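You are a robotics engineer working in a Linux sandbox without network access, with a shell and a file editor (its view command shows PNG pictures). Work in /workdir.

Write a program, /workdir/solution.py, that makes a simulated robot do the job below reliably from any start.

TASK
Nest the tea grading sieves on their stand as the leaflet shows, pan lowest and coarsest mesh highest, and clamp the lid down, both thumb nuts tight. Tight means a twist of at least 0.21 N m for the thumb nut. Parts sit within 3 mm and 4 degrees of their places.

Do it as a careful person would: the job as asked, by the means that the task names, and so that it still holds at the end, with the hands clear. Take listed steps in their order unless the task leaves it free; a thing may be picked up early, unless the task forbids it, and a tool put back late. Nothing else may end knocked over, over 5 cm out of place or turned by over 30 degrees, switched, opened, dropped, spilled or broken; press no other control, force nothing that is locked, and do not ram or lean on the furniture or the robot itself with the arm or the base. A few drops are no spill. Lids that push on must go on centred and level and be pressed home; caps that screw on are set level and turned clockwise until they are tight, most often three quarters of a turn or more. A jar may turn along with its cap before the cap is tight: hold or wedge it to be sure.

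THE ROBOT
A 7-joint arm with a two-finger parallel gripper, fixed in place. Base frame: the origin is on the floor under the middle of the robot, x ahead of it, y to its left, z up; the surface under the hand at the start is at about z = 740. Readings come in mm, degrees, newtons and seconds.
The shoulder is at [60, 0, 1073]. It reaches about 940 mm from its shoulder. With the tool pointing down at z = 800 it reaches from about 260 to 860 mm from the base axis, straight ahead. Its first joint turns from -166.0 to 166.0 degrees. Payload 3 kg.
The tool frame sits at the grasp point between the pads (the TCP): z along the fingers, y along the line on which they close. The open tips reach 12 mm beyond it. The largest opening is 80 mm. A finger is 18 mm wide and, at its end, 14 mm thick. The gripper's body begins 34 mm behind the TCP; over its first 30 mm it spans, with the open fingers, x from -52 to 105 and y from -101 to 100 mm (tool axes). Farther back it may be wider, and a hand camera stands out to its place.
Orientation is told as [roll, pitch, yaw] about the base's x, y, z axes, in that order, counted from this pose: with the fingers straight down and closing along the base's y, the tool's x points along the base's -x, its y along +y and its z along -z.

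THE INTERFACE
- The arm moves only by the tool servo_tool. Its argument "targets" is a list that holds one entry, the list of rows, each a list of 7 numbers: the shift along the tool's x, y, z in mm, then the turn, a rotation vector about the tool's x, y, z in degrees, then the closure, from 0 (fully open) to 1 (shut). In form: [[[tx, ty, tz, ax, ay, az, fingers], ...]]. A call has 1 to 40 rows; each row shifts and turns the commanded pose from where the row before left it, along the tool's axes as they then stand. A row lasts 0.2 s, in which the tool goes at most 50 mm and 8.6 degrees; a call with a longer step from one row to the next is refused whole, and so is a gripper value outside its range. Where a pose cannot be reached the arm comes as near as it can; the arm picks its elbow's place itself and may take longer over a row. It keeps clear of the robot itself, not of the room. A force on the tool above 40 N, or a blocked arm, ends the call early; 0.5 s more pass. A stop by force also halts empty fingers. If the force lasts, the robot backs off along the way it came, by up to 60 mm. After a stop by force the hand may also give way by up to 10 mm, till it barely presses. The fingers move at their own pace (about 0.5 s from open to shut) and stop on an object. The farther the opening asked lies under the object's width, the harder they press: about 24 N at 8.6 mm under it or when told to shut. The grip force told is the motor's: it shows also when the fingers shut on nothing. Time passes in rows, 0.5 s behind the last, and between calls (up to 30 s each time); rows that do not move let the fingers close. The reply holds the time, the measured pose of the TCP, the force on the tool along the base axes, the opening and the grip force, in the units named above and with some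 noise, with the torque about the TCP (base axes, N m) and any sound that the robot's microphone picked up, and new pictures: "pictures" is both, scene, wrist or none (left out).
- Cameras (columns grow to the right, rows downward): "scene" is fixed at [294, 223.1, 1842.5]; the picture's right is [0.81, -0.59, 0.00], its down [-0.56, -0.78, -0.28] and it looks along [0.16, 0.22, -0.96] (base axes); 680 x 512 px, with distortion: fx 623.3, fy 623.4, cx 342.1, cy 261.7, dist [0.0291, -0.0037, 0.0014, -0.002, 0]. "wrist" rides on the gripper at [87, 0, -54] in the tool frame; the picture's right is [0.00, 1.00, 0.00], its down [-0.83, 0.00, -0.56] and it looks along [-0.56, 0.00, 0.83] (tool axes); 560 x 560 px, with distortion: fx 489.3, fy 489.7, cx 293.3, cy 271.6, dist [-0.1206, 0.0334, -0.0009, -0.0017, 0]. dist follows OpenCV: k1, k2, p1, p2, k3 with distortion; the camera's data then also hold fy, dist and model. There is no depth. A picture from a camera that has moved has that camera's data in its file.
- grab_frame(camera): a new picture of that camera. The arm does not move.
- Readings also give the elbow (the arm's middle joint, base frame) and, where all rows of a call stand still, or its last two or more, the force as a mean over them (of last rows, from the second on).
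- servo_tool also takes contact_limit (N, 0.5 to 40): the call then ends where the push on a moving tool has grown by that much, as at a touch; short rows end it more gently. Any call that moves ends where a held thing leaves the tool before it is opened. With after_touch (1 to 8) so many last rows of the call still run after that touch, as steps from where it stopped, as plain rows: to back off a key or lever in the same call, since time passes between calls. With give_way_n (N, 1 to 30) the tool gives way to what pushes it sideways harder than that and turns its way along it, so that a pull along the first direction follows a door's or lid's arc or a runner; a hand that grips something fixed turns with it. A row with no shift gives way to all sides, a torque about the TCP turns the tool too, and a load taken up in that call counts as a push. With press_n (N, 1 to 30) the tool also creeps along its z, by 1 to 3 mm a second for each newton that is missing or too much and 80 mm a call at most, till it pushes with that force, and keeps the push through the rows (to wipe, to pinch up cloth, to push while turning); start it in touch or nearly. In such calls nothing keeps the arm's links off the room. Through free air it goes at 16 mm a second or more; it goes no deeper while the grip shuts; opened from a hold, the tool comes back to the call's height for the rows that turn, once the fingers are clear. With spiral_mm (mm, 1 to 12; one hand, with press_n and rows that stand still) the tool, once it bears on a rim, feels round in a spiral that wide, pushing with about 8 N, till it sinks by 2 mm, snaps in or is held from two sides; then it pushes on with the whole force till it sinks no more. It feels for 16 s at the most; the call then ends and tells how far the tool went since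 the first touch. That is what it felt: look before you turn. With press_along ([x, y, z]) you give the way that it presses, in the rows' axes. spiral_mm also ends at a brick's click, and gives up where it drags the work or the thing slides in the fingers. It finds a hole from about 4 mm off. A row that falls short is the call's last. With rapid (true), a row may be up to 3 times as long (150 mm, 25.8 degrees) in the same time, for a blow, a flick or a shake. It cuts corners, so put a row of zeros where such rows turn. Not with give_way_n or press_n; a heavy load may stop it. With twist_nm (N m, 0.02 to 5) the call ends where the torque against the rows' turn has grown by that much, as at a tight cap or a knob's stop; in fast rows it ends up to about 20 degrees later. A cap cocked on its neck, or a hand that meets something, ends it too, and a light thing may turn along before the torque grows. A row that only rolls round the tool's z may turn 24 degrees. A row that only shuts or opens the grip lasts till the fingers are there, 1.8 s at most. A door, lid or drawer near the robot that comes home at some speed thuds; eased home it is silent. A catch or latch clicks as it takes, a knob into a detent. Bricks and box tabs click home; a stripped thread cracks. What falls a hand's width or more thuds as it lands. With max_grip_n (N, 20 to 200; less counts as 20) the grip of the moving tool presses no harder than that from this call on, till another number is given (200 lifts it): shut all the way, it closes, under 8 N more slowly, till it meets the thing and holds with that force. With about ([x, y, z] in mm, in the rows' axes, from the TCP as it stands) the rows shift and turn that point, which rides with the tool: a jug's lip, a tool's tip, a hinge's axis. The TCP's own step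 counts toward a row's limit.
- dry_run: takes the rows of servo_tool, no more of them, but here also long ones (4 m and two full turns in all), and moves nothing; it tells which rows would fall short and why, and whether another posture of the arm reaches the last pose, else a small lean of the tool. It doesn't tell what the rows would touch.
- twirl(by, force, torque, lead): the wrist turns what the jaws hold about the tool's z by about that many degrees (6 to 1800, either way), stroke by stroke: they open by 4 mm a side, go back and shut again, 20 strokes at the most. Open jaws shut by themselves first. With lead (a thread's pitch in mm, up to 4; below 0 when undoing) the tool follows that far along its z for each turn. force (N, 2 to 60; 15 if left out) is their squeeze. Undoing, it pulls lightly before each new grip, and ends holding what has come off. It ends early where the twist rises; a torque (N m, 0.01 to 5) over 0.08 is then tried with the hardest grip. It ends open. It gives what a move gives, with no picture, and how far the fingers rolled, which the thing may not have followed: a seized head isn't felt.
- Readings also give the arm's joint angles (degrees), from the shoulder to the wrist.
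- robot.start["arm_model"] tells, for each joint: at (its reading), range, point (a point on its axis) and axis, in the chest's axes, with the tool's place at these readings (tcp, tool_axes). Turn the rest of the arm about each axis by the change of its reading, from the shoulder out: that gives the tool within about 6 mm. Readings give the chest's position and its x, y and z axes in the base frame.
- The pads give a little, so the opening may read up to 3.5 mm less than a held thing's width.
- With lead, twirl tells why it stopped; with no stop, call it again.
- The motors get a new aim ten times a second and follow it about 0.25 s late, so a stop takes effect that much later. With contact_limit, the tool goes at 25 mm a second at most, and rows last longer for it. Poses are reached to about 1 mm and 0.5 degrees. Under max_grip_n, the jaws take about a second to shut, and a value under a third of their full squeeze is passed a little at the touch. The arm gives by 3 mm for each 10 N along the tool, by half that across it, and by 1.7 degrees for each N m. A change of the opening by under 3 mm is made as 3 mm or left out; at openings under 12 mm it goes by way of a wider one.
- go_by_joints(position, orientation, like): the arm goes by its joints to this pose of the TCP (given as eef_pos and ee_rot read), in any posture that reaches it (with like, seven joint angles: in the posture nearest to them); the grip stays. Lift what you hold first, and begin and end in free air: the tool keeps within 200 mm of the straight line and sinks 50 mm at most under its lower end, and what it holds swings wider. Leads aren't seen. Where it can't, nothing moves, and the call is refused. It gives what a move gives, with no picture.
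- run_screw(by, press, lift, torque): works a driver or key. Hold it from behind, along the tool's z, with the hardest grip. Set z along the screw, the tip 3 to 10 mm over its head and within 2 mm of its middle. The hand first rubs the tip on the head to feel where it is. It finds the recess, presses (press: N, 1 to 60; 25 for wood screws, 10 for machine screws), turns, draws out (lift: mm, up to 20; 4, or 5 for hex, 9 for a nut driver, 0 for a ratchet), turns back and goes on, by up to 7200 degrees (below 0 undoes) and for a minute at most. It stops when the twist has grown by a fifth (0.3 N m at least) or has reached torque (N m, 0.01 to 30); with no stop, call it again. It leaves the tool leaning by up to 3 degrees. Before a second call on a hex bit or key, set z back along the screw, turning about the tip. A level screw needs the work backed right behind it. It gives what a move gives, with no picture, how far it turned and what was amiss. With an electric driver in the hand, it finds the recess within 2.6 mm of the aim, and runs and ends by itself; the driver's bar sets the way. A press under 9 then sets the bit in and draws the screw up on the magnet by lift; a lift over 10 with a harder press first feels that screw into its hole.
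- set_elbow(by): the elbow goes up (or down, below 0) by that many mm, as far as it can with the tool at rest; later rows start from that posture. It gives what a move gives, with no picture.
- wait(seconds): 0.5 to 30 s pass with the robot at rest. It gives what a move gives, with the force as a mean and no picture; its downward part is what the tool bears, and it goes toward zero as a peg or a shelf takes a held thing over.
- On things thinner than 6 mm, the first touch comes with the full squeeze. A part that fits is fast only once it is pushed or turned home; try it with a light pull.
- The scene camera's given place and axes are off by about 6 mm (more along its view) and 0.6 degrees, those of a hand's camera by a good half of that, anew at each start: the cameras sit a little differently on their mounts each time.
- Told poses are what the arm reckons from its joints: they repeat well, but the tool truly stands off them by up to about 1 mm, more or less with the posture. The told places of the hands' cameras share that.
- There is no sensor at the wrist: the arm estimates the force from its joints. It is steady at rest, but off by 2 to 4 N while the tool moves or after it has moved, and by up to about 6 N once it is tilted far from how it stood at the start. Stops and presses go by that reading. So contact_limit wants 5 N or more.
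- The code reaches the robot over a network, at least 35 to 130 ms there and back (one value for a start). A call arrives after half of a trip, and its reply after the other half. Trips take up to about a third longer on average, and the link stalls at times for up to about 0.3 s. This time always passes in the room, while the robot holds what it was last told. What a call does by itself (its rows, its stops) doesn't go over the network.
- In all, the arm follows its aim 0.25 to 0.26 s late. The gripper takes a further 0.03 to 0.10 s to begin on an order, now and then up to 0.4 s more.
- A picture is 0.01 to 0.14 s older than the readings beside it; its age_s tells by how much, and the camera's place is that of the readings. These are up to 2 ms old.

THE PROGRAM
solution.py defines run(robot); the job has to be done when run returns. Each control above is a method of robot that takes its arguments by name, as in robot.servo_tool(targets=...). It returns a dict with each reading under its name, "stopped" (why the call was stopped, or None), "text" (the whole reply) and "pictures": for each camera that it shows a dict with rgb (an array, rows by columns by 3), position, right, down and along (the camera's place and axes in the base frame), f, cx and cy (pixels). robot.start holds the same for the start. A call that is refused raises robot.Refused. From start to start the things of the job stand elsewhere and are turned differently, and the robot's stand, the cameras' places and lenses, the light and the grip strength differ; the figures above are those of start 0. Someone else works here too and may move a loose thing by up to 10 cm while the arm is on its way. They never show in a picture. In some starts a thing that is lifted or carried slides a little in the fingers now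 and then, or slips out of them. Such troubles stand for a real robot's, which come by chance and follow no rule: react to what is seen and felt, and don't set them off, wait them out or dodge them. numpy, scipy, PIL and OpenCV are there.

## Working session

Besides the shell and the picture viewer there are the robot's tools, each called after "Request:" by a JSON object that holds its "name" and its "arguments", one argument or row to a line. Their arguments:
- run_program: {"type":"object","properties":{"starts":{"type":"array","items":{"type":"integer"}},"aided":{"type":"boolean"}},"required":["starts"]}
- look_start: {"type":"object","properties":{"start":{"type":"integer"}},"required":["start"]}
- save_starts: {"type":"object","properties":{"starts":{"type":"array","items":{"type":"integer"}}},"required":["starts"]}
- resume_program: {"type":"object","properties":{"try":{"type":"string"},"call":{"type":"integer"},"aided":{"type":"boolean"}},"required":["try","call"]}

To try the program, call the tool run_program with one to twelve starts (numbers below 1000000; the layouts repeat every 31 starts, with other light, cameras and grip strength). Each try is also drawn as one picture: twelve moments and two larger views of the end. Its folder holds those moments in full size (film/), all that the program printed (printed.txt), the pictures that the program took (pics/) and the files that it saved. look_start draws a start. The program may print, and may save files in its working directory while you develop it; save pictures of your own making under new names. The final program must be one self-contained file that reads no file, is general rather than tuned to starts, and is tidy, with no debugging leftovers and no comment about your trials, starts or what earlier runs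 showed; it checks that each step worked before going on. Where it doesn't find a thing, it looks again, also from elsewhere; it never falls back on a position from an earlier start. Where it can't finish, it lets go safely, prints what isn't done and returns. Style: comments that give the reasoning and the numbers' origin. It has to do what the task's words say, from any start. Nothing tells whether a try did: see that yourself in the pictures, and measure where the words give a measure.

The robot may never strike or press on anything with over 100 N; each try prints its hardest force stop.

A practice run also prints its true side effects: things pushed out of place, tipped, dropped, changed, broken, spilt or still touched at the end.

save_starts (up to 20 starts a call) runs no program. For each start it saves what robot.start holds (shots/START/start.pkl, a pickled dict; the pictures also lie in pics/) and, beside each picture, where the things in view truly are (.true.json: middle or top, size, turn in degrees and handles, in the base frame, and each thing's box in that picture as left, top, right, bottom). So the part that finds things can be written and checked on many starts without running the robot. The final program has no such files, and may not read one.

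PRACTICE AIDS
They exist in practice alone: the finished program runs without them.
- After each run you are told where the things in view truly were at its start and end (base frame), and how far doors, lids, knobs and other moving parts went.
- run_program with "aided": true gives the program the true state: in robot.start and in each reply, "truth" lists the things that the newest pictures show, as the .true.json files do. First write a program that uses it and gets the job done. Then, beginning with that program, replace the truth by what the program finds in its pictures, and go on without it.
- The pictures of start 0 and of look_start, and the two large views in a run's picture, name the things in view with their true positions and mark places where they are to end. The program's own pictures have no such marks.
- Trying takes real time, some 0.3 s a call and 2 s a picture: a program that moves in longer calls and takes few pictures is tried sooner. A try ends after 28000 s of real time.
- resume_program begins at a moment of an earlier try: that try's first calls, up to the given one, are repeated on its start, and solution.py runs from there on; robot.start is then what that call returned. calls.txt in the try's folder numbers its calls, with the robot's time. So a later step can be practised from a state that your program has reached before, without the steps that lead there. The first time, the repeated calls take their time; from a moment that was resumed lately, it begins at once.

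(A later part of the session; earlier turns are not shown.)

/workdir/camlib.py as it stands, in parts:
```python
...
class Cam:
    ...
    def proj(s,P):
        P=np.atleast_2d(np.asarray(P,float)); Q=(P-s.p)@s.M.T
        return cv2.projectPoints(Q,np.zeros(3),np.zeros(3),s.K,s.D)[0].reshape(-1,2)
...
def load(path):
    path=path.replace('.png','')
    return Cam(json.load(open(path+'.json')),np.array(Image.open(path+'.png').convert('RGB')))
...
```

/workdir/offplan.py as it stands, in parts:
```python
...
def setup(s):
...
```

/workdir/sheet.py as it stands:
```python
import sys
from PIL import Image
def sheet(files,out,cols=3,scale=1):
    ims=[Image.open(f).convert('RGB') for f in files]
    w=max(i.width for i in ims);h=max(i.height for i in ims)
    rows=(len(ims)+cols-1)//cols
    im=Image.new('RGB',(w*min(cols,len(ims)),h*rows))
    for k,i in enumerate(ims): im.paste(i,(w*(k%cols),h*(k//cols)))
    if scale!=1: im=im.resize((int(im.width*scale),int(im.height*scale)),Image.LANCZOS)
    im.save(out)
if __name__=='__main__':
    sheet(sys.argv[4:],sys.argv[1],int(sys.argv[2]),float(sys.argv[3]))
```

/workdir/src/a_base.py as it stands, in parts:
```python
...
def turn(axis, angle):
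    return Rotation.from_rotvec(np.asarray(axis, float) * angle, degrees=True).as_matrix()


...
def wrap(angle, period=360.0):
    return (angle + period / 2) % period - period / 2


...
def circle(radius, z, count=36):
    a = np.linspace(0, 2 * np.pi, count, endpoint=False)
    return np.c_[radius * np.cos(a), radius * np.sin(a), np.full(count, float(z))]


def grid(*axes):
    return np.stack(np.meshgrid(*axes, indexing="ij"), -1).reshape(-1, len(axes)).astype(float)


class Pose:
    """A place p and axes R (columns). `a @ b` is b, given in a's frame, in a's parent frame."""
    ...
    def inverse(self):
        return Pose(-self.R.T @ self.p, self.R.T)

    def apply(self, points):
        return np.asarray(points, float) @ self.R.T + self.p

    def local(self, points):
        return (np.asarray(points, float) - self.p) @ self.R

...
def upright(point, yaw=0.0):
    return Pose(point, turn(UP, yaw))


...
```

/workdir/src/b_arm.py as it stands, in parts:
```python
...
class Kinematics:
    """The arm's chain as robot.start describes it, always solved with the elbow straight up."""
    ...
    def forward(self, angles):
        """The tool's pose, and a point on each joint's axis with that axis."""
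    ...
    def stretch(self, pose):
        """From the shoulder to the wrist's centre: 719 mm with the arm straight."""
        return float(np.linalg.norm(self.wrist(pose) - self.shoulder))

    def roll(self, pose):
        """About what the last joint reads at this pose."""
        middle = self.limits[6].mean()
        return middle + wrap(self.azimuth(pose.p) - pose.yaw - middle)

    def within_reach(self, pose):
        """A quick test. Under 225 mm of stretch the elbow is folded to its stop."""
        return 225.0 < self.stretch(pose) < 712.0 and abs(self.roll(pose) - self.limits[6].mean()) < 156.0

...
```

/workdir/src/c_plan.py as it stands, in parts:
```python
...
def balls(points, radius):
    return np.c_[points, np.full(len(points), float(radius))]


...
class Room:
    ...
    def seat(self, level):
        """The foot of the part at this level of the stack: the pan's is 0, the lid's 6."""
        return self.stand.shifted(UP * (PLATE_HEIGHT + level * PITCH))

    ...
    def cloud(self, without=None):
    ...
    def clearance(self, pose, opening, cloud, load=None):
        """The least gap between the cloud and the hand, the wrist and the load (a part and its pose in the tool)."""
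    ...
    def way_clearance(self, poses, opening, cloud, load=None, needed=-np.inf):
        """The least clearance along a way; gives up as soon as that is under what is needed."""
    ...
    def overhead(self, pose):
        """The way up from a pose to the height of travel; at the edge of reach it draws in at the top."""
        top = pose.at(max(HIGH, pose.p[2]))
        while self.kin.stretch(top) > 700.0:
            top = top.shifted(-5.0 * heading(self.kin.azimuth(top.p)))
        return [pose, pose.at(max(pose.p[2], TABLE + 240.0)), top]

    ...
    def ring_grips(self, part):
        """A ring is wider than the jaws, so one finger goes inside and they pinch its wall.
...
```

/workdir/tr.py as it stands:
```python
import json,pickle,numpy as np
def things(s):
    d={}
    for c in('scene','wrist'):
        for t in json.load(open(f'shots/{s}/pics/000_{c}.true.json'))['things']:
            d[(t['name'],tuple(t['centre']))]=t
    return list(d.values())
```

View /workdir/start0/pics/000_scene.png

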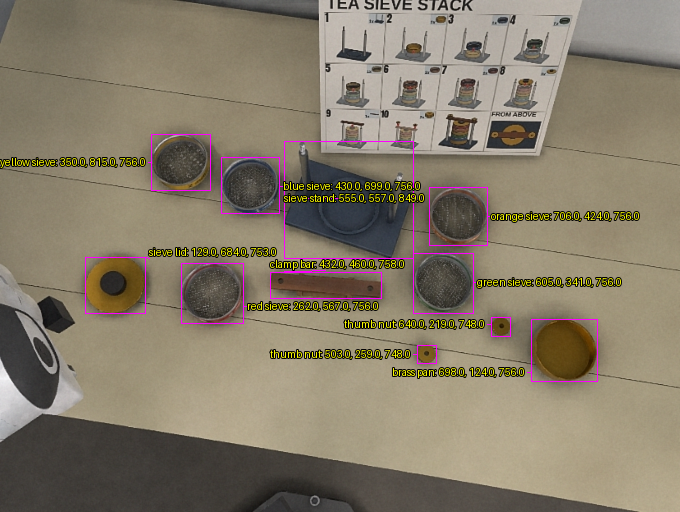

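```bash
cd /workdir && cat > dbg1.py <<'E'
from offplan import *
for s,n,done in ((4,'orange',4),(6,'green',2)):
    room=setup(s); del room.parts['bar']
    for lev in range(done): room.parts[RINGS[lev]].pose=room.seat(lev)
    part=room.parts[n]; cloud=room.cloud(part)
    print(s,n,part.pose.p,room.stand.local(part.pose.p))
    res=[]
    for g in room.ring_grips(part):
        r=room.kin.within_reach(g.pose); c=room.clearance(g.pose,22,cloud)
        res.append((c,r,g))
    res.sort(key=lambda e:-e[0]-100*e[1])
    for c,r,g in res[:8]:
        way=room.overhead(g.pose)
        print(round(c,1),r,round(g.pose.yaw),round(g.pose.tilt),round(room.kin.stretch(g.pose)),round(room.kin.roll(g.pose)),round(room.way_clearance(way,22,cloud),1),[room.kin.inverse(p) for p in way[::2]],[round(room.kin.stretch(p)) for p in way])
E
python3 dbg1.py
```

```text
4 orange [ 491. -591.  740.] [  65. -171.    0.]
-3.0 True -144 0 601 90 -3.0 [array([-54.,  48.,   0.,  94.,  -0.,  38.,  90.]), array([-54.,  24.,   0.,  86.,  -0.,  70.,  90.])] [601, 604, 628]
-3.0 True 36 0 601 -90 -3.0 [array([-54.,  48.,   0.,  94.,  -0.,  38., -90.]), array([-54.,  24.,   0.,  86.,  -0.,  70., -90.])] [601, 604, 628]
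-3.1 True -154 0 602 101 -3.1 [array([-53.,  48.,   0.,  93.,  -0.,  38., 101.]), array([-53.,  24.,   0.,  86.,  -0.,  70., 101.])] [602, 605, 629]
-3.1 True 26 0 602 -79 -3.1 [array([-53.,  48.,   0.,  93.,  -0.,  38., -79.]), array([-53.,  24.,   0.,  86.,  -0.,  70., -79.])] [602, 605, 629]
-3.6 True 46 0 602 -101 -3.6 [array([ -55.,   48.,    0.,   93.,   -0.,   38., -101.]), array([ -55.,   24.,    0.,   86.,   -0.,   70., -101.])] [602, 605, 629]
-4.6 True 56 0 604 -111 -4.6 [array([ -55.,   49.,    0.,   93.,   -0.,   39., -111.]), array([ -55.,   25.,    0.,   85.,   -0.,   71., -111.])] [604, 607, 631]
-4.6 True 16 0 604 -69 -4.6 [array([-52.,  49.,   0.,  93.,  -0.,  39., -69.]), array([-52.,  25.,   0.,  85.,  -0.,  71., -69.])] [604, 607, 631]
-5.9 True -114 0 608 58 -5.9 [array([-56.,  49.,   0.,  91.,  -0.,  39.,  58.]), array([-56.,  25.,   0.,  84.,  -0.,  71.,  58.])] [608, 611, 635]
6 green [296. -79. 740.] [-298. -116.    0.]
57.0 True 41 0 229 -65 -inf [array([-23.,  14.,   0., 171.,   0.,  -5., -65.]), array([-23., -48.,   0., 160.,   0.,  68., -65.])] [229, 237, 292]
46.7 True -129 0 232 107 -inf [array([-22.,  14.,   0., 170.,   0.,  -5., 107.]), array([-22., -48.,   0., 160.,   0.,  68., 107.])] [232, 239, 294]
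46.7 True 51 0 232 -73 -inf [array([-22.,  14.,   0., 170.,   0.,  -5., -73.]), array([-22., -48.,   0., 160.,   0.,  68., -73.])] [232, 239, 294]
46.5 True -259 0 229 -115 -inf [array([ -14.,   14.,    0.,  171.,    0.,   -5., -115.]), array([ -14.,  -48.,    0.,  160.,    0.,   68., -115.])] [229, 237, 292]
46.5 True -79 0 229 65 -inf [array([-14.,  14.,   0., 171.,   0.,  -5.,  65.]), array([-14., -48.,   0., 160.,   0.,  68.,  65.])] [229, 237, 292]
39.0 True 61 0 233 -82 -inf [array([-20.,  14.,   0., 170.,   0.,  -4., -82.]), array([-20., -47.,   0., 160.,   0.,  67., -82.])] [233, 241, 295]
39.0 True -119 0 233 98 -inf [array([-20.,  14.,   0., 170.,   0.,  -4.,  98.]), array([-20., -47.,   0., 160.,   0.,  67.,  98.])] [233, 241, 295]
39.0 True 71 0 234 -90 -inf [array([-18.,  14.,   0., 170.,   0.,  -4., -90.]), array([-19., -47.,   0., 160.,   0.,  67., -90.])] [234, 242, 296]
```

```bash
cd /workdir && cat > dbg1.py <<'E'
from offplan import *
for s,n,done in ((6,'green',2),):
    room=setup(s); del room.parts['bar']
    for lev in range(done): room.parts[RINGS[lev]].pose=room.seat(lev)
    part=room.parts[n]; cloud=room.cloud(part)
    for g in list(room.ring_grips(part))[::3]:
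        r=room.kin.within_reach(g.pose); c=room.clearance(g.pose,22,cloud)
        way=room.overhead(g.pose)
        print(round(c,1),r,round(g.pose.yaw),round(g.pose.tilt),round(room.kin.stretch(g.pose)),round(room.kin.roll(g.pose)),round(room.way_clearance(way,22,cloud),1),[room.kin.inverse(p) for p in way[::2]],[round(room.kin.stretch(p)) for p in way])
E
python3 dbg1.py
```

```text
39.0 True 71 0 234 -90 -inf [array([-18.,  14.,   0., 170.,   0.,  -4., -90.]), array([-19., -47.,   0., 160.,   0.,  67., -90.])] [234, 242, 296]
39.0 True -99 0 233 82 -inf [array([-17.,  14.,   0., 170.,   0.,  -4.,  82.]), array([-17., -47.,   0., 160.,   0.,  67.,  82.])] [233, 241, 295]
46.5 True -259 0 229 -115 -inf [array([ -14.,   14.,    0.,  171.,    0.,   -5., -115.]), array([ -14.,  -48.,    0.,  160.,    0.,   68., -115.])] [229, 237, 292]
57.0 False -69 0 225 56 -inf [array([-12.,  14.,   0., 172.,   0.,  -5.,  56.]), array([-12., -49.,   0., 161.,   0.,  68.,  56.])] [225, 233, 289]
45.3 False -229 0 214 -141 -inf [None, array([  -9.,  -52.,    0.,  162.,    0.,   70., -141.])] [214, 223, 281]
56.7 False -39 0 208 30 -inf [None, array([ -8., -54.,   0., 163.,   0.,  71.,  30.])] [208, 217, 276]
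53.6 False -199 0 194 -169 -inf [None, array([  -7.,  -58.,    0.,  165.,    0.,   73., -169.])] [194, 203, 265]
57.0 False -9 0 186 2 -inf [None, array([ -7., -61.,   0., 166.,   0.,  75.,   2.])] [186, 196, 260]
57.0 False -169 0 172 -199 -inf [None, array([  -7.,  -65.,    0.,  168.,    0.,   77., -199.])] [172, 182, 250]
57.0 False 21 0 166 -30 -inf [None, array([ -8., -68.,   0., 169.,   0.,  79., -30.])] [166, 176, 245]
57.0 False -139 0 155 127 -inf [None, None] [155, 167, 239]
57.0 False 51 0 152 -65 -inf [None, array([-14., -73.,   0., 170.,   0.,  82., -65.])] [152, 164, 236]
57.0 False -109 0 149 90 -inf [None, array([-18., -74.,   0., 171.,   0.,  83.,  90.])] [149, 161, 235]
57.0 False 81 0 150 -103 -inf [None, array([ -21.,  -74.,    0.,  171.,    0.,   83., -103.])] [150, 162, 235]
57.0 False -79 0 155 53 -inf [None, array([-26., -71.,   0., 170.,   0.,  82.,  53.])] [155, 167, 239]
57.0 False -249 0 160 -139 -inf [None, array([ -27.,  -70.,    0.,  169.,    0.,   80., -139.])] [160, 171, 242]
57.0 False -49 0 172 19 -inf [None, array([-30., -65.,   0., 168.,   0.,  77.,  19.])] [172, 182, 250]
57.0 False -219 0 179 -172 -inf [None, array([ -30.,  -63.,    0.,  167.,    0.,   76., -172.])] [179, 189, 255]
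57.0 False -19 0 194 -11 -inf [None, array([-30., -58.,   0., 165.,   0.,  73., -11.])] [194, 203, 265]
53.8 False -189 0 201 -201 -inf [None, array([ -29.,  -56.,    0.,  164.,    0.,   72., -201.])] [201, 210, 271]
57.0 False 11 0 214 -39 -inf [None, array([-28., -52.,   0., 162.,   0.,  70., -39.])] [214, 223, 281]
45.3 False -159 0 220 132 -inf [None, None] [220, 228, 285]
57.0 True 41 0 229 -65 -inf [array([-23.,  14.,   0., 171.,   0.,  -5., -65.]), array([-23., -48.,   0., 160.,   0.,  68., -65.])] [229, 237, 292]
46.7 True -129 0 232 107 -inf [array([-22.,  14.,   0., 170.,   0.,  -5., 107.]), array([-22., -48.,   0., 160.,   0.,  68., 107.])] [232, 239, 294]
```

```bash
cd /workdir && python3 sheet.py v/s.png 4 0.5 $(for s in 1 2 3 4 6 7 11 13 20 27 28 29; do echo shots/$s/pics/000_scene.png; done)
```

```text
(no output)
```

View /workdir/v/s.png

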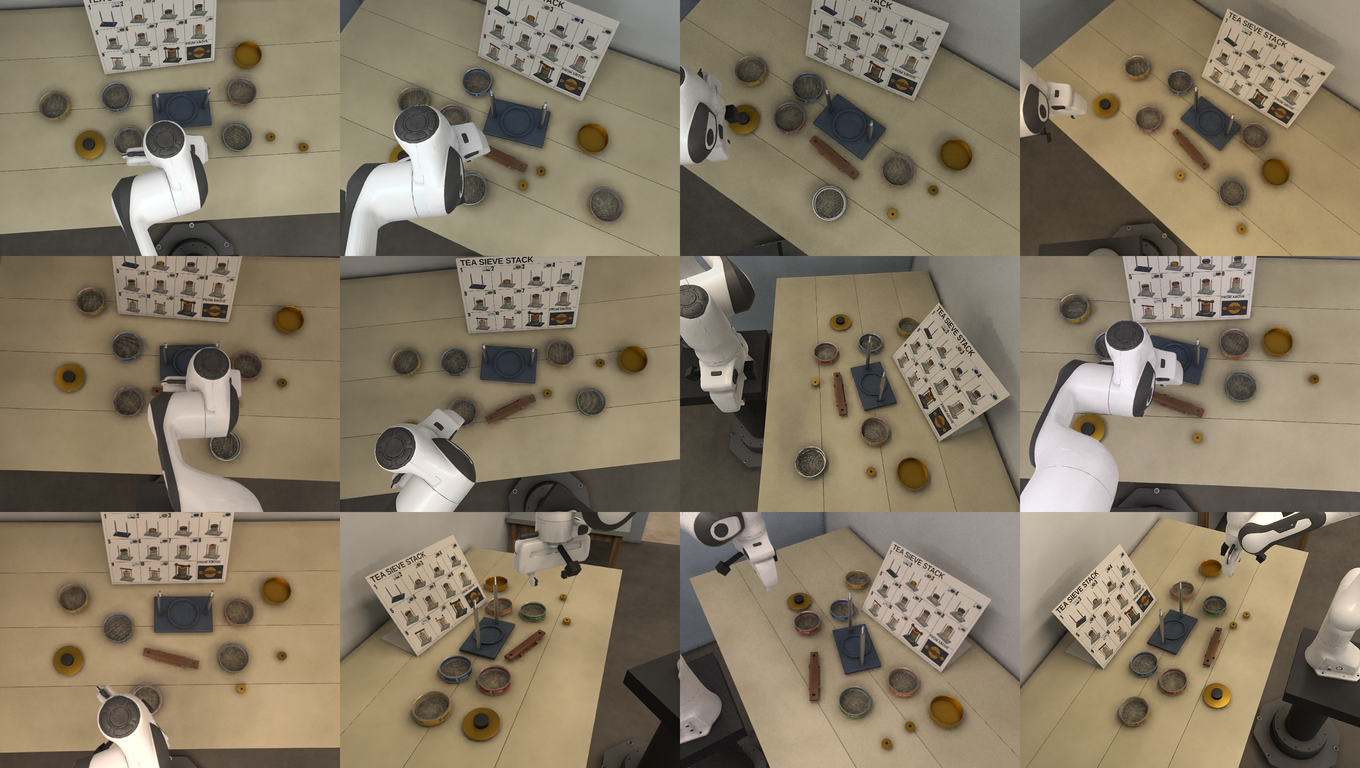

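```bash
cd /workdir && cat > st1.py <<'E'
from offplan import *
import camlib
np.set_printoptions(precision=2,suppress=True,linewidth=200)
rows={}
for s in range(40):
    room=setup(s); cam=camlib.load(f'shots/{s}/pics/000_scene')
    L=np.log(cv2.GaussianBlur(cam.rgb.astype(np.float32),(0,0),1.0)+2)
    F=np.dstack([L[...,0]-L[...,1],L[...,2]-L[...,1],L[...,1]])
    def smp(P):
        uv=cam.proj(P).round().astype(int); ok=(uv[:,0]>=0)&(uv[:,0]<F.shape[1])&(uv[:,1]>=0)&(uv[:,1]<F.shape[0]); return F[uv[ok,1],uv[ok,0]]
    P=room.stand.apply(grid(np.linspace(-330,80,30),np.linspace(-450,450,50),[0]))
    v=smp(P); t=np.median(v,0)
    for i in range(5): t=np.median(v[np.linalg.norm((v-t)*[1,1,.2],axis=1)<.08],0)
    rows.setdefault('table',[]).append(t)
    tb=v[np.linalg.norm((v-t)*[1,1,.2],axis=1)<.08]; rows.setdefault('table sd',[]).append(tb.std(0))
    vis={x['name'] for x in json.load(open(f'shots/{s}/pics/000_scene.true.json'))['things']} if (json:=__import__('json')) else 0
    def add(k,P):
        v=smp(P)
        if len(v): rows.setdefault(k,[]).append(np.median(v,0)-t)
    add('stand',room.stand.apply(grid(np.linspace(-55,55,8),np.linspace(-60,60,8),[16])))
    add('leaf',room.stand.apply([[200,y,60] for y in range(-60,60,5)]))
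    for n,p in room.parts.items():
        if n=='bar': add('bar',p.pose.apply(grid([-6,0,6],np.linspace(-70,70,10),[10])))
        elif n=='lid': add('lid',p.pose.apply(circle(40,11))); add('knob',p.pose.apply(circle(10,27)))
        elif n=='pan': add('pan',p.pose.apply(circle(25,10)))
        elif p.kind=='ring': add('mesh',p.pose.apply(circle(22,10))); add('around',p.pose.apply(circle(66,0)))
        elif p.kind=='nut': add('nut',p.pose.apply(circle(10,17)))
for k,v in rows.items():
    v=np.array(v); print(f'{k:9s}',len(v),*[np.percentile(v[:,i],[2,15,50,85,98]) for i in range(3)])
E
python3 st1.py
```

```text
table     40 [0.01 0.06 0.1  0.14 0.15] [-0.3  -0.27 -0.22 -0.19 -0.13] [4.76 4.85 4.94 5.01 5.05]
table sd  40 [0.01 0.01 0.01 0.01 0.01] [0.01 0.01 0.01 0.01 0.01] [0.09 0.1  0.11 0.13 0.14]
stand     40 [-0.21 -0.2  -0.18 -0.18 -0.13] [0.29 0.33 0.34 0.35 0.36] [-0.99 -0.94 -0.9  -0.86 -0.79]
leaf      40 [-0.04 -0.03 -0.03 -0.02  0.09] [-0.    0.12  0.13  0.14  0.15] [-0.69 -0.24  0.08  0.19  0.25]
pan       40 [0.23 0.23 0.25 0.27 0.28] [-1.29 -1.22 -1.15 -1.08 -1.02] [-0.86 -0.79 -0.69 -0.61 -0.5 ]
mesh      200 [-0.04 -0.01 -0.    0.01  0.02] [0.   0.02 0.04 0.07 0.14] [-0.85 -0.74 -0.65 -0.53 -0.41]
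around    200 [-0.05 -0.    0.01  0.02  0.02] [-0.02 -0.01 -0.    0.01  0.18] [-0.42 -0.31 -0.21 -0.14 -0.06]
lid       40 [-0.06  0.15  0.2   0.21  0.22] [-1.04 -1.   -0.93 -0.71  0.19] [-0.76 -0.64 -0.49 -0.32  0.49]
knob      40 [-0.06 -0.04 -0.02  0.    0.15] [-0.63  0.12  0.15  0.16  0.19] [-1.32 -1.27 -1.17 -0.81 -0.3 ]
bar       40 [-0.05  0.22  0.27  0.29  0.3 ] [-0.12 -0.09 -0.07 -0.04  0.18] [-0.93 -0.89 -0.81 -0.73  0.17]
nut       80 [0.   0.04 0.17 0.2  0.21] [-0.99 -0.83 -0.63 -0.08 -0.01] [-0.82 -0.65 -0.46 -0.17  0.02]
```

```bash
cd /workdir && cat > src/d_see.py <<'E'

# ----------------------------------------------------------------------------------------------
# Pictures, and the rough search for things in them by colour
# ----------------------------------------------------------------------------------------------
def ramp(value, zero, one):
    return np.clip((value - zero) / (one - zero), 0.0, 1.0)


class View:
    """One picture with its camera. `pose` has x to the right, y down and z along the view."""

    def __init__(self, picture):
        axes = np.array([picture["right"], picture["down"], picture["along"]], float).T
        self.told = self.pose = Pose(picture["position"], Rotation.from_matrix(axes).as_matrix())
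        self.focal = np.array([picture["f"], picture.get("fy", picture["f"])], float)
        self.centre = np.array([picture["cx"], picture["cy"]], float)
        self.dist = picture.get("dist", [0.0] * 5)
        self.rgb = np.asarray(picture["rgb"], np.float32)
        self.open = np.ones(self.rgb.shape[:2], np.uint8)    # 0 where the robot itself is in the way
        self.colours = {}

    def project(self, points):
        """Pixel positions; far outside the picture for points that are behind or beside the camera."""
        local = self.pose.local(points)
        x, y = (local[..., i] / np.maximum(local[..., 2], 1.0) for i in (0, 1))
        k1, k2, p1, p2, k3 = self.dist
        rr = x * x + y * y
        near = np.minimum(rr, 1.5)
        radial = 1 + near * (k1 + near * (k2 + near * k3))
        bent = np.stack([x * radial + 2 * p1 * x * y + p2 * (rr + 2 * x * x),
                         y * radial + 2 * p2 * x * y + p1 * (rr + 2 * y * y)], -1)
        return np.where((local[..., 2:] > 1.0) & (rr[..., None] < 4.0), bent * self.focal + self.centre, -1e3)

    def hide(self, spheres):
        """Mark what these spheres (x, y, z, radius) cover."""
        depths = self.pose.local(spheres[:, :3])[:, 2]
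        for pixel, depth, radius in zip(self.project(spheres[:, :3]), depths, spheres[:, 3]):
            if pixel[0] > -1e3:
                size = self.focal[0] * radius / max(depth, radius)
                cv2.circle(self.open, tuple(int(v) for v in pixel), int(size), 0, -1)

    def read(self, image, pixels):
        """The values of an image at these pixels; NaN outside the picture and on the robot."""
        column, row = (np.rint(pixels[..., i]).astype(int) for i in (0, 1))
        height, width = self.open.shape
        seen = (column >= 0) & (column < width) & (row >= 0) & (row < height)
        column, row = column * seen, row * seen
        values = image[row, column].astype(np.float32)
        values[~(seen & (self.open[row, column] > 0))] = np.nan
        return values

    def sample(self, colour, points):
        return self.read(self.colours[colour], self.project(points))

    def logs(self, blur):
        """Log red/green, log blue/green and log green: a colour cast or a shadow only adds to these."""
        red, green, blue = cv2.split(np.log(cv2.GaussianBlur(self.rgb, (0, 0), blur) + 2.0))
        return np.dstack([red - green, blue - green, green])

    def classify(self, table):
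        """How well each pixel matches each material, from its logs less the table's.

        The materials lie at (0, 0, 0) table, (0.2, -1.0, -0.6) brass, (0.27, -0.07, -0.8) the bar,
        (-0.18, 0.34, -0.9) the stand, (0, 0.04, -0.65) mesh and (-0.03, 0.13, 0.1) paper. The table's own
        spread is 0.01 in colour, and shadows darken it by up to 0.4.
        """
        red, blue, light = cv2.split(self.logs(1.0) - np.float32(table))
        brass = ramp(blue, -0.25, -0.5)
        brown = ramp(red, 0.1, 0.18) * (1 - brass)
        slate = ramp(blue, 0.17, 0.26) * ramp(red, -0.07, -0.13) * ramp(light, -0.2, -0.4)
        self.colours = {
            "table": ramp(np.hypot(red, blue), 0.09, 0.05) * ramp(light, -0.6, -0.35),
            "brass": brass, "brown": brown, "slate": slate,
            "grey": ramp(light, -0.2, -0.45) * (1 - brass) * (1 - slate),
            "paper": ramp(blue, 0.05, 0.09) * ramp(light, -0.45, -0.25),
        }
        for name in ("brass", "brown", "slate"):
            self.colours["not " + name] = 1 - self.colours[name]


def table_colour(view, points):
    """The commonest colour among these points of the table's plane, or None if too few are in view."""
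    values = view.read(view.logs(1.5), view.project(points))
    values = values[~np.isnan(values[:, 0])]
    if len(values) < 40:
        return None
    values = values[::1 + len(values) // 1500]
    alike = np.linalg.norm((values[:, None] - values) * [1, 1, 0.1], axis=2) < 0.04
    # The wood is the yellowest of the large surfaces; the floor, the walls and the paper are bluer.
    counts = alike.sum(1)
    common = np.flatnonzero(counts > 0.4 * counts.max())
    rough = values[common, 1].min()
    common = common[values[common, 1] < rough + 0.06]
    return np.median(values[alike[common[counts[common].argmax()]]], axis=0)


def frame(length, width, z, step=12.0):
    """Points along a rectangle's edges; its length lies along y."""
    x, y = (np.linspace(-size / 2, size / 2, 2 + int(size / step)) for size in (width, length))
    return np.vstack([grid(x, y[[0, -1]], [z]), grid(x[[0, -1]], y, [z])])


def board(along, across):
    """Points of the leaflet, given in its plane."""
    return Pose([0, 0, 0], turn([0, 1, 0], -LEAFLET_LEAN)).apply(grid(along, across, [0]))


# For each kind: the spacing of the search, the turns to try, and groups of points of the part, each with the
# material that it should show and the share of it that must. The first group also picks the places to try.
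PATTERNS = {
    "stand": (6.0, range(0, 180, 4), [
        ("slate", 0.7, np.vstack([frame(PLATE_LENGTH - 12, PLATE_WIDTH - 12, PLATE_HEIGHT),
                                  frame(PLATE_LENGTH - 50, PLATE_WIDTH - 30, PLATE_HEIGHT, 30.0)])),
        ("not slate", 0.75, frame(PLATE_LENGTH + 20, PLATE_WIDTH + 20, PLATE_HEIGHT / 2)),
        ("table", 0.3, frame(PLATE_LENGTH + 70, PLATE_WIDTH + 70, 0, 30.0))]),
    "bar": (3.0, range(0, 180, 3), [
        ("brown", 0.65, frame(BAR_LENGTH - 8, BAR_WIDTH - 12, 20.0)),
        ("not brown", 0.7, frame(BAR_LENGTH + 16, BAR_WIDTH + 18, 15.0))]),
    "lid": (4.0, [0], [
        ("brass", 0.65, np.vstack([circle(47, LID_PLATE, 24), circle(37, LID_PLATE, 18)])),
        ("not brass", 0.7, circle(13, LID_HEIGHT, 10)),
        ("not brass", 0.7, circle(62, LID_PLATE / 2, 24))]),
    "pan": (4.0, [0], [
        ("brass", 0.8, np.vstack([circle(47, 20, 24), circle(33, 20, 12)])),
        ("brass", 0.8, circle(13, LID_HEIGHT, 10)),
        ("not brass", 0.6, circle(64, RING_HEIGHT / 2, 24))]),
    "sieve": (4.0, [0], [
        ("grey", 0.6, np.vstack([circle(46, 20, 24), circle(33, 20, 16), circle(15, 20, 8)])),
        ("not brass", 0.8, circle(36, 20, 12)),
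        ("table", 0.4, circle(68, RING_HEIGHT / 2, 30))]),
    "nut": (2.0, [0], [
        ("brass", 0.6, circle(11, NUT_HEIGHT - 2, 12)),
        ("not brass", 0.8, circle(26, NUT_HEIGHT / 2, 16)),
        ("table", 0.3, circle(30, NUT_HEIGHT / 2, 16))]),
}


def match(view, groups, places, yaws):
    """The score of a pattern at each place with its best turn (0 where it does not fit), and that turn."""
    scores = np.zeros((len(yaws), len(places)))
    for row, yaw in zip(scores, yaws):
        alive = np.arange(len(places))
        for colour, least, points in groups:
            values = view.sample(colour, places[alive, None] + points @ turn(UP, yaw).T)
            seen = (~np.isnan(values)).sum(1)
            share = np.nansum(values, axis=1) / np.maximum(seen, 1)
            fits = (share >= least) & (seen >= 0.6 * len(points))
            row[alive] = np.where(fits, row[alive] + share / len(groups), 0.0)
            alive = alive[fits]
    return scores.max(0), np.asarray(yaws)[scores.argmax(0)]


def detect(view, kind, low, high):
    """The likely poses of things of a kind that stand within these bounds of x and y, the best first."""
    spacing, yaws, groups = PATTERNS[kind]
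    places = grid(np.arange(low[0], high[0], spacing), np.arange(low[1], high[1], spacing), [TABLE])
    colour, _, points = groups[0]
    probes = [[0, 0, points[0, 2]]] if len(yaws) > 1 else points[:12:4]
    hits = sum(view.sample(colour, places + probe) > 0.4 for probe in probes)
    places = places[hits > 0]
    scores, turns = match(view, groups, places, yaws)
    found = []
    while len(scores) and scores.max() > 0:
        best = scores.argmax()
        distance = np.linalg.norm(places - places[best], axis=1)
        # The score has a flat top, so its middle is taken.
        top = (distance < 20.0) & (scores > scores[best] - 0.015)
        found.append((scores[best], upright(places[top].mean(0), turns[best])))
        scores[distance < (28.0 if kind == "nut" else 90.0)] = 0.0
    return found


def detect_leaflet(view, stand):
    """The leaflet stands behind the stand: paper inside its border, the table before and beside it."""
    half = LEAFLET_WIDTH / 2
    groups = [("paper", 0.5, np.vstack([board([5], np.linspace(5 - half, half - 5, 20)),
                                        board(np.linspace(5, 150, 8), [5 - half, half - 5])])),
              ("paper", 0.4, board(np.linspace(20, 160, 5), np.linspace(20 - half, half - 20, 9))),
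              ("table", 0.3, np.vstack([grid([-12], np.linspace(-half, half, 16), [0]),
                                        board(np.linspace(0, 150, 8), [-12 - half, half + 12])]))]
    places = stand.apply(grid(np.arange(80, 260, 6), np.arange(-240, 241, 6), [0]))
    scores, turns = match(view, groups, places, stand.yaw + np.arange(-40, 41, 3))
    best = scores.argmax()
    return (scores[best], upright(places[best], turns[best])) if scores[best] > 0 else None


def arm_spheres(kin, angles):
    """Spheres that cover the robot at these joint angles."""
    tool, points, _ = kin.forward(np.asarray(angles, float))
    chain = [kin.shoulder - UP * 330.0, kin.shoulder, points[3], points[5], tool.apply([0, 0, -210]),
             tool.apply([0, 0, -90])]
    links = np.vstack([np.linspace(a, b, 8) for a, b in zip(chain, chain[1:])])
    hand = tool.apply([[0, -65, -75], [0, 65, -75], [0, -35, -15], [0, 35, -15], [75, 0, -70]])
    return np.vstack([balls(links, 105.0), balls(hand, 55.0)])
E
cat > t_det.py <<'E'
import sys,time,pickle,json
from offplan import setup
exec(''.join(open(f'src/{f}.py').read() for f in ('a_base','b_arm','c_plan','d_see')))
np.set_printoptions(precision=2,suppress=True)
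for s in map(int,sys.argv[1:]):
    st=pickle.load(open(f'shots/{s}/start.pkl','rb')); room=setup(s); kin=Kinematics(st); t0=time.time()
    v=View(st['pictures']['scene']); v.hide(arm_spheres(kin,st['joint angles']))
    P=grid(np.arange(-200,1000,15),np.arange(-950,950,15),[TABLE]); r=np.hypot(P[:,0]-60,P[:,1]); P=P[(r>300)&(r<850)]
    v.classify(table_colour(v,P)); out=f'{s}:'; im=np.array(st['pictures']['scene']['rgb']); im[v.open==0]//=2
    for kind in PATTERNS:
        f=detect(v,kind,(-200,-950),(1000,950))
        T=[room.stand] if kind=='stand' else [p.pose for n,p in room.parts.items() if n.split()[0]==kind or kind=='sieve' and n in RINGS[1:]]
        out+=f' | {kind} {len(f)}/{len(T)}'
        for sc,p in f:
            t=min(T,key=lambda t:gap(t.p,p.p)); d=gap(t.p,p.p); out+=f' {sc:.2f}:{d:.0f}'+('!' if d>15 else '')+(f'/{wrap(p.yaw-t.yaw,180):.0f}' if kind in('stand','bar') else '')
            for u in v.project(p.apply(PATTERNS[kind][2][0][2])): cv2.circle(im,tuple(int(x) for x in u),1,(0,255,0),-1)
    lf=detect_leaflet(v,room.stand)
    if lf:
        out+=f' | leaf {lf[0]:.2f} {room.stand.local(lf[1].p)[:2].round()} {wrap(lf[1].yaw-room.stand.yaw):.0f}'
        for u in v.project(lf[1].apply(np.vstack([board([0,LEAFLET_LENGTH],np.linspace(-210,210,30)),board(np.linspace(0,LEAFLET_LENGTH,30),[-210,210])]))): cv2.circle(im,tuple(int(x) for x in u),1,(255,0,0),-1)
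    else: out+=' | NO LEAF'
    cv2.imwrite(f'v/det{s}.png',im[...,::-1]); print(out,f'{time.time()-t0:.1f}s',flush=True)
E
python3 t_det.py $(seq 0 39)
```

```text
0: | stand 1/1 0.92:8/1 | bar 1/1 1.00:7/-1 | lid 1/1 1.00:7 | pan 1/1 1.00:3 | sieve 12/5 1.00:6 0.97:7 0.96:8 0.95:5 0.90:6 0.81:398! 0.81:295! 0.81:369! 0.78:342! 0.78:370! 0.75:366! 0.71:282! | nut 2/2 1.00:5 1.00:6 | leaf 0.90 [ 158. -114.] 17 1.7s
1: | stand 0/1 | bar 0/1 | lid 1/1 1.00:7 | pan 1/1 1.00:13 | sieve 10/5 1.00:9 1.00:2 1.00:10 0.99:2 0.82:491! 0.81:329! 0.80:425! 0.80:351! 0.79:428! 0.71:347! | nut 2/2 1.00:11 1.00:9 | leaf 0.92 [182.  60.] 2 1.0s
2: | stand 1/1 0.94:9/0 | bar 1/1 0.90:11/-0 | lid 0/1 | pan 1/1 1.00:19! | sieve 3/5 1.00:14 0.97:11 0.85:149! | nut 2/2 1.00:8 1.00:11 | leaf 0.91 [200.  12.] -13 1.2s
3: | stand 1/1 0.89:3/-1 | bar 1/1 1.00:3/1 | lid 0/1 | pan 1/1 1.00:4 | sieve 8/5 0.99:5 0.99:4 0.94:7 0.92:8 0.90:6 0.81:307! 0.81:219! 0.76:156! | nut 3/2 1.00:3 1.00:3 0.78:552! | leaf 0.90 [170.  90.] 14 1.3s
4: | stand 1/1 0.88:13/1 | bar 1/1 1.00:13/0 | lid 1/1 1.00:21! | pan 1/1 1.00:10 | sieve 11/5 1.00:17! 1.00:9 0.98:22! 0.97:16! 0.94:19! 0.81:344! 0.81:293! 0.73:307! 0.73:334! 0.73:288! 0.73:287! | nut 2/2 1.00:10 1.00:13 | leaf 0.92 [158. -54.] 5 1.5s
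5: | stand 1/1 0.92:5/2 | bar 3/1 1.00:13/-1 0.93:856!/5 0.91:951!/8 | lid 1/1 1.00:9 | pan 1/1 1.00:12 | sieve 16/5 1.00:7 1.00:6 0.97:6 0.95:16! 0.88:193! 0.83:360! 0.81:430! 0.81:319! 0.78:362! 0.77:184! 0.77:340! 0.74:374! 0.73:320! 0.72:286! 0.71:262! 0.71:393! | nut 1/2 0.93:7 | leaf 0.90 [152.  66.] 11 2.5s
6: | stand 0/1 | bar 0/1 | lid 1/1 1.00:11 | pan 1/1 1.00:16! | sieve 9/5 1.00:11 0.99:12 0.98:20! 0.82:286! 0.79:450! 0.77:370! 0.75:280! 0.71:317! 0.71:258! | nut 1/2 1.00:10 | leaf 0.92 [188.  42.] -7 1.0s
7: | stand 1/1 0.94:16!/-0 | bar 2/1 1.00:15/-2 0.83:91!/1 | lid 0/1 | pan 1/1 1.00:15! | sieve 10/5 1.00:14 1.00:13 1.00:11 0.97:15! 0.93:23! 0.81:329! 0.80:383! 0.76:348! 0.73:305! 0.72:272! | nut 2/2 1.00:15! 1.00:14 | leaf 0.92 [134. -54.] 8 2.0s
8: | stand 1/1 0.89:7/-1 | bar 0/1 | lid 0/1 | pan 1/1 1.00:4 | sieve 11/5 1.00:9 1.00:8 1.00:6 0.98:7 0.82:294! 0.82:378! 0.81:392! 0.81:420! 0.80:432! 0.80:476! 0.71:345! | nut 2/2 1.00:4 1.00:4 | leaf 0.90 [218.  -6.] -10 1.1s
9: | stand 1/1 0.89:23!/-0 | bar 1/1 1.00:22!/-1 | lid 1/1 1.00:19! | pan 1/1 1.00:25! | sieve 12/5 1.00:24! 0.99:26! 0.97:20! 0.94:25! 0.92:22! 0.83:278! 0.83:415! 0.80:371! 0.80:388! 0.80:314! 0.79:369! 0.69:165! | nut 1/2 1.00:27! | leaf 0.86 [ 134. -132.] 2 2.0s
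10: | stand 1/1 0.89:6/-2 | bar 1/1 1.00:4/1 | lid 1/1 1.00:4 | pan 0/1 | sieve 11/5 1.00:4 1.00:5 0.97:5 0.92:6 0.92:6 0.73:474! 0.73:404! 0.73:324! 0.73:247! 0.73:189! 0.73:203! | nut 2/2 1.00:6 1.00:8 | leaf 0.87 [128.   6.] -1 1.8s
11: | stand 1/1 0.93:11/-2 | bar 1/1 1.00:9/0 | lid 1/1 0.99:6 | pan 1/1 1.00:8 | sieve 9/5 0.99:5 0.96:7 0.94:7 0.86:2 0.81:301! 0.79:12 0.78:227! 0.73:196! 0.71:223! | nut 3/2 1.00:9 1.00:10 0.63:473! | leaf 0.83 [146. -84.] 5 4.1s
12: | stand 1/1 0.92:3/-0 | bar 1/1 1.00:6/-1 | lid 1/1 1.00:13 | pan 1/1 1.00:3 | sieve 13/5 1.00:6 1.00:6 0.98:15 0.98:15 0.97:16! 0.81:260! 0.78:208! 0.74:321! 0.73:245! 0.73:141! 0.73:142! 0.73:288! 0.73:203! | nut 2/2 1.00:9 1.00:9 | leaf 0.83 [116. -24.] -16 2.0s
13: | stand 0/1 | bar 1/1 0.80:33!/-3 | lid 0/1 | pan 1/1 1.00:17! | sieve 8/5 1.00:17! 0.99:16! 0.95:10 0.83:357! 0.81:353! 0.81:388! 0.80:433! 0.80:394! | nut 2/2 1.00:15! 1.00:18! | leaf 0.90 [176. -18.] 17 1.7s
14: | stand 1/1 0.94:5/0 | bar 3/1 1.00:3/-1 0.91:870!/20 0.77:766!/26 | lid 1/1 1.00:4 | pan 0/1 | sieve 15/5 1.00:7 0.99:7 0.98:9 0.97:3 0.95:8 0.82:147! 0.81:262! 0.79:303! 0.76:162! 0.75:352! 0.74:560! 0.73:611! 0.71:216! 0.71:179! 0.71:192! | nut 1/2 1.00:5 | leaf 0.87 [ 128. -156.] -10 2.2s
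15: | stand 1/1 0.89:14/1 | bar 1/1 1.00:15!/-1 | lid 1/1 1.00:14 | pan 1/1 1.00:16! | sieve 7/5 1.00:19! 1.00:10 0.98:15 0.93:25! 0.81:444! 0.77:346! 0.75:274! | nut 2/2 1.00:17! 1.00:20! | leaf 0.92 [164. -78.] 5 1.3s
16: | stand 1/1 0.89:8/1 | bar 1/1 1.00:6/0 | lid 1/1 1.00:9 | pan 1/1 1.00:10 | sieve 13/5 1.00:13 1.00:12 0.99:8 0.95:8 0.95:11 0.81:207! 0.77:158! 0.77:245! 0.75:170! 0.73:268! 0.73:189! 0.73:189! 0.73:264! | nut 2/2 1.00:6 1.00:5 | leaf 0.91 [212.  12.] 11 2.1s
17: | stand 1/1 0.98:7/-1 | bar 0/1 | lid 1/1 1.00:10 | pan 1/1 1.00:9 | sieve 8/5 1.00:4 1.00:6 0.99:1 0.99:6 0.81:350! 0.81:341! 0.74:333! 0.72:274! | nut 2/2 1.00:7 1.00:6 | leaf 0.90 [170. -96.] 5 1.9s
18: | stand 1/1 0.91:7/1 | bar 1/1 1.00:10/0 | lid 1/1 1.00:5 | pan 1/1 1.00:18! | sieve 15/5 1.00:11 1.00:8 0.99:7 0.99:12 0.89:11 0.78:503! 0.74:286! 0.73:537! 0.73:449! 0.73:354! 0.73:270! 0.73:164! 0.73:194! 0.73:195! 0.69:156! | nut 2/2 1.00:11 1.00:15! | leaf 0.92 [158.  54.] -1 2.9s
19: | stand 1/1 0.94:6/0 | bar 1/1 1.00:6/0 | lid 1/1 1.00:6 | pan 1/1 1.00:5 | sieve 8/5 1.00:4 1.00:4 0.97:6 0.96:4 0.96:8 0.82:195! 0.81:270! 0.78:84! | nut 2/2 1.00:4 1.00:6 | leaf 0.93 [188. -42.] 2 1.9s
20: | stand 1/1 0.95:9/-1 | bar 1/1 1.00:10/0 | lid 1/1 1.00:10 | pan 1/1 1.00:9 | sieve 9/5 1.00:11 1.00:11 1.00:9 1.00:11 0.80:345! 0.80:376! 0.80:334! 0.80:410! 0.79:402! | nut 2/2 1.00:9 1.00:11 | leaf 0.91 [128.  60.] -1 1.7s
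21: | stand 1/1 0.97:7/0 | bar 1/1 1.00:9/-1 | lid 0/1 | pan 1/1 1.00:5 | sieve 10/5 1.00:8 1.00:8 1.00:8 0.94:10 0.94:7 0.83:314! 0.82:410! 0.82:314! 0.77:346! 0.77:326! | nut 2/2 1.00:10 1.00:8 | leaf 0.86 [194.  54.] -13 1.3s
22: | stand 2/1 0.93:23!/-2 0.71:94!/2 | bar 1/1 1.00:23!/1 | lid 0/1 | pan 1/1 1.00:29! | sieve 8/5 1.00:27! 1.00:27! 0.96:46! 0.95:30! 0.85:164! 0.81:214! 0.81:290! 0.73:323! | nut 2/2 1.00:25! 1.00:25! | leaf 0.91 [188. -36.] -7 1.8s
23: | stand 1/1 0.95:12/0 | bar 3/1 1.00:16!/1 0.94:1005!/-14 0.93:882!/-14 | lid 1/1 1.00:12 | pan 1/1 0.99:26! | sieve 15/5 1.00:20! 1.00:7 1.00:8 0.97:14 0.97:16! 0.84:541! 0.83:283! 0.82:546! 0.82:342! 0.75:565! 0.74:515! 0.74:526! 0.71:453! 0.71:392! 0.71:344! | nut 2/2 1.00:16! 1.00:21! | leaf 0.83 [146. -48.] -1 2.4s
24: | stand 1/1 0.94:12/-3 | bar 1/1 1.00:10/0 | lid 1/1 1.00:13 | pan 1/1 1.00:19! | sieve 12/5 1.00:15 1.00:14 1.00:14 0.99:11 0.90:16! 0.81:186! 0.78:472! 0.73:275! 0.73:190! 0.73:305! 0.72:338! 0.72:392! | nut 2/2 1.00:12 1.00:10 | leaf 0.91 [152.  36.] -4 2.5s
25: | stand 1/1 0.91:7/-1 | bar 1/1 1.00:6/0 | lid 1/1 1.00:5 | pan 1/1 1.00:11 | sieve 11/5 1.00:10 1.00:10 1.00:10 0.99:9 0.99:11 0.81:295! 0.81:370! 0.72:420! 0.72:359! 0.72:334! 0.71:307! | nut 2/2 1.00:6 1.00:8 | leaf 0.92 [146. -78.] -7 2.6s
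26: | stand 1/1 0.92:12/-1 | bar 2/1 1.00:14/-2 0.79:902!/-62 | lid 1/1 1.00:13 | pan 1/1 1.00:16! | sieve 12/5 1.00:13 1.00:11 0.99:13 0.98:12 0.97:8 0.82:265! 0.82:584! 0.79:236! 0.78:250! 0.77:217! 0.71:163! 0.71:197! | nut 2/2 1.00:14 1.00:14 | leaf 0.87 [146. -72.] -7 2.0s
27: | stand 1/1 0.86:9/0 | bar 5/1 0.97:854!/22 0.94:955!/22 0.92:7/1 0.86:1045!/22 0.73:90!/1 | lid 1/1 1.00:6 | pan 0/1 | sieve 18/5 0.94:4 0.91:4 0.90:19! 0.84:23! 0.84:17! 0.81:153! 0.81:394! 0.78:579! 0.77:281! 0.73:350! 0.73:379! 0.73:380! 0.73:350! 0.73:350! 0.73:431! 0.73:512! 0.73:378! 0.71:343! | nut 4/2 0.98:9 0.91:9 0.75:325! 0.70:279! | leaf 0.80 [152. -42.] -10 3.3s
28: | stand 1/1 0.92:23!/1 | bar 1/1 1.00:18!/0 | lid 1/1 0.98:24! | pan 1/1 1.00:17! | sieve 10/5 1.00:18! 0.99:16! 0.91:39! 0.90:20! 0.89:28! 0.83:384! 0.81:356! 0.80:394! 0.78:366! 0.75:358! | nut 4/2 1.00:18! 1.00:19! 0.70:640! 0.61:648! | leaf 0.86 [176.  -6.] 26 2.8s
29: | stand 1/1 0.95:9/-1 | bar 2/1 1.00:13/1 0.79:884!/10 | lid 1/1 1.00:8 | pan 0/1 | sieve 18/5 0.99:3 0.99:1 0.92:5 0.90:20! 0.89:18! 0.82:372! 0.80:384! 0.80:408! 0.80:397! 0.80:578! 0.79:427! 0.78:286! 0.77:487! 0.74:77! 0.72:567! 0.71:404! 0.71:367! 0.71:351! | nut 2/2 1.00:13 1.00:12 | leaf 0.84 [158.  60.] -1 2.6s
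30: | stand 1/1 0.94:3/-0 | bar 1/1 1.00:3/1 | lid 0/1 | pan 1/1 1.00:10 | sieve 6/5 1.00:6 1.00:6 0.99:9 0.97:2 0.96:2 0.68:417! | nut 2/2 1.00:5 1.00:7 | leaf 0.92 [164. -66.] -7 1.6s
31: | stand 1/1 0.94:7/1 | bar 1/1 1.00:7/-1 | lid 1/1 1.00:9 | pan 1/1 1.00:4 | sieve 10/5 1.00:7 0.98:7 0.98:9 0.96:9 0.93:7 0.81:387! 0.81:305! 0.78:346! 0.73:273! 0.73:304! | nut 2/2 1.00:6 1.00:6 | leaf 0.91 [ 164. -102.] 17 1.3s
32: | stand 1/1 0.91:1/-2 | bar 1/1 1.00:3/-1 | lid 1/1 1.00:1 | pan 1/1 1.00:1 | sieve 10/5 1.00:4 1.00:3 1.00:2 0.98:6 0.95:3 0.83:368! 0.80:415! 0.80:331! 0.76:318! 0.71:341! | nut 2/2 1.00:5 1.00:5 | leaf 0.93 [182.  60.] 2 1.2s
33: | stand 2/1 0.94:9/0 0.70:93!/-4 | bar 1/1 0.91:13/-3 | lid 0/1 | pan 1/1 1.00:7 | sieve 7/5 1.00:8 0.95:6 0.81:327! 0.81:265! 0.75:164! 0.71:367! 0.69:404! | nut 2/2 1.00:9 1.00:8 | leaf 0.92 [176.   6.] -13 1.3s
34: | stand 1/1 0.90:6/-1 | bar 1/1 1.00:3/1 | lid 1/1 1.00:6 | pan 1/1 1.00:8 | sieve 9/5 1.00:6 1.00:9 0.99:5 0.96:6 0.96:10 0.81:225! 0.74:163! 0.73:258! 0.72:181! | nut 2/2 1.00:4 1.00:3 | leaf 0.90 [176.  84.] 14 1.2s
35: | stand 1/1 0.88:8/1 | bar 1/1 1.00:10/0 | lid 1/1 1.00:6 | pan 1/1 1.00:15 | sieve 15/5 1.00:7 1.00:17! 1.00:10 0.98:10 0.92:17! 0.81:317! 0.80:338! 0.76:164! 0.73:261! 0.73:283! 0.73:330! 0.73:297! 0.73:277! 0.73:276! 0.67:344! | nut 2/2 1.00:14 1.00:11 | leaf 0.89 [170. -30.] 5 2.0s
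36: | stand 1/1 0.93:5/2 | bar 3/1 1.00:6/-1 0.81:826!/29 0.69:844!/74 | lid 1/1 1.00:3 | pan 1/1 1.00:5 | sieve 15/5 1.00:1 1.00:4 1.00:5 0.96:8 0.95:3 0.83:363! 0.82:382! 0.81:421! 0.81:301! 0.73:327! 0.73:314! 0.72:202! 0.71:282! 0.71:268! 0.71:221! | nut 2/2 1.00:6 1.00:8 | leaf 0.89 [152.  72.] 11 2.5s
37: | stand 1/1 0.89:14/1 | bar 2/1 0.98:12/1 0.69:92!/4 | lid 1/1 0.98:8 | pan 1/1 0.98:8 | sieve 7/5 0.99:6 0.98:5 0.95:6 0.84:11 0.83:16! 0.74:204! 0.72:416! | nut 4/2 1.00:9 1.00:11 0.71:618! 0.65:603! | leaf 0.84 [176.  54.] -4 2.1s
38: | stand 0/1 | bar 0/1 | lid 1/1 1.00:6 | pan 1/1 1.00:9 | sieve 10/5 1.00:8 1.00:2 1.00:9 0.99:10 0.81:497! 0.81:299! 0.80:376! 0.73:282! 0.73:331! 0.73:405! | nut 2/2 1.00:6 1.00:6 | leaf 0.92 [152. -42.] 8 1.7s
39: | stand 1/1 0.93:12/-1 | bar 1/1 1.00:12/0 | lid 1/1 1.00:14 | pan 1/1 1.00:14 | sieve 15/5 1.00:17! 1.00:20! 0.99:14 0.99:20! 0.98:13 0.81:359! 0.77:313! 0.73:380! 0.73:347! 0.73:342! 0.73:361! 0.73:402! 0.73:462! 0.73:525! 0.71:355! | nut 2/2 1.00:13 1.00:11 | leaf 0.82 [224. -24.] -7 1.8s
```

```bash
cd /workdir && python3 sheet.py v/s.png 3 0.65 v/det{4,10,11,27,28,29}.png
```

```text
(no output)
```

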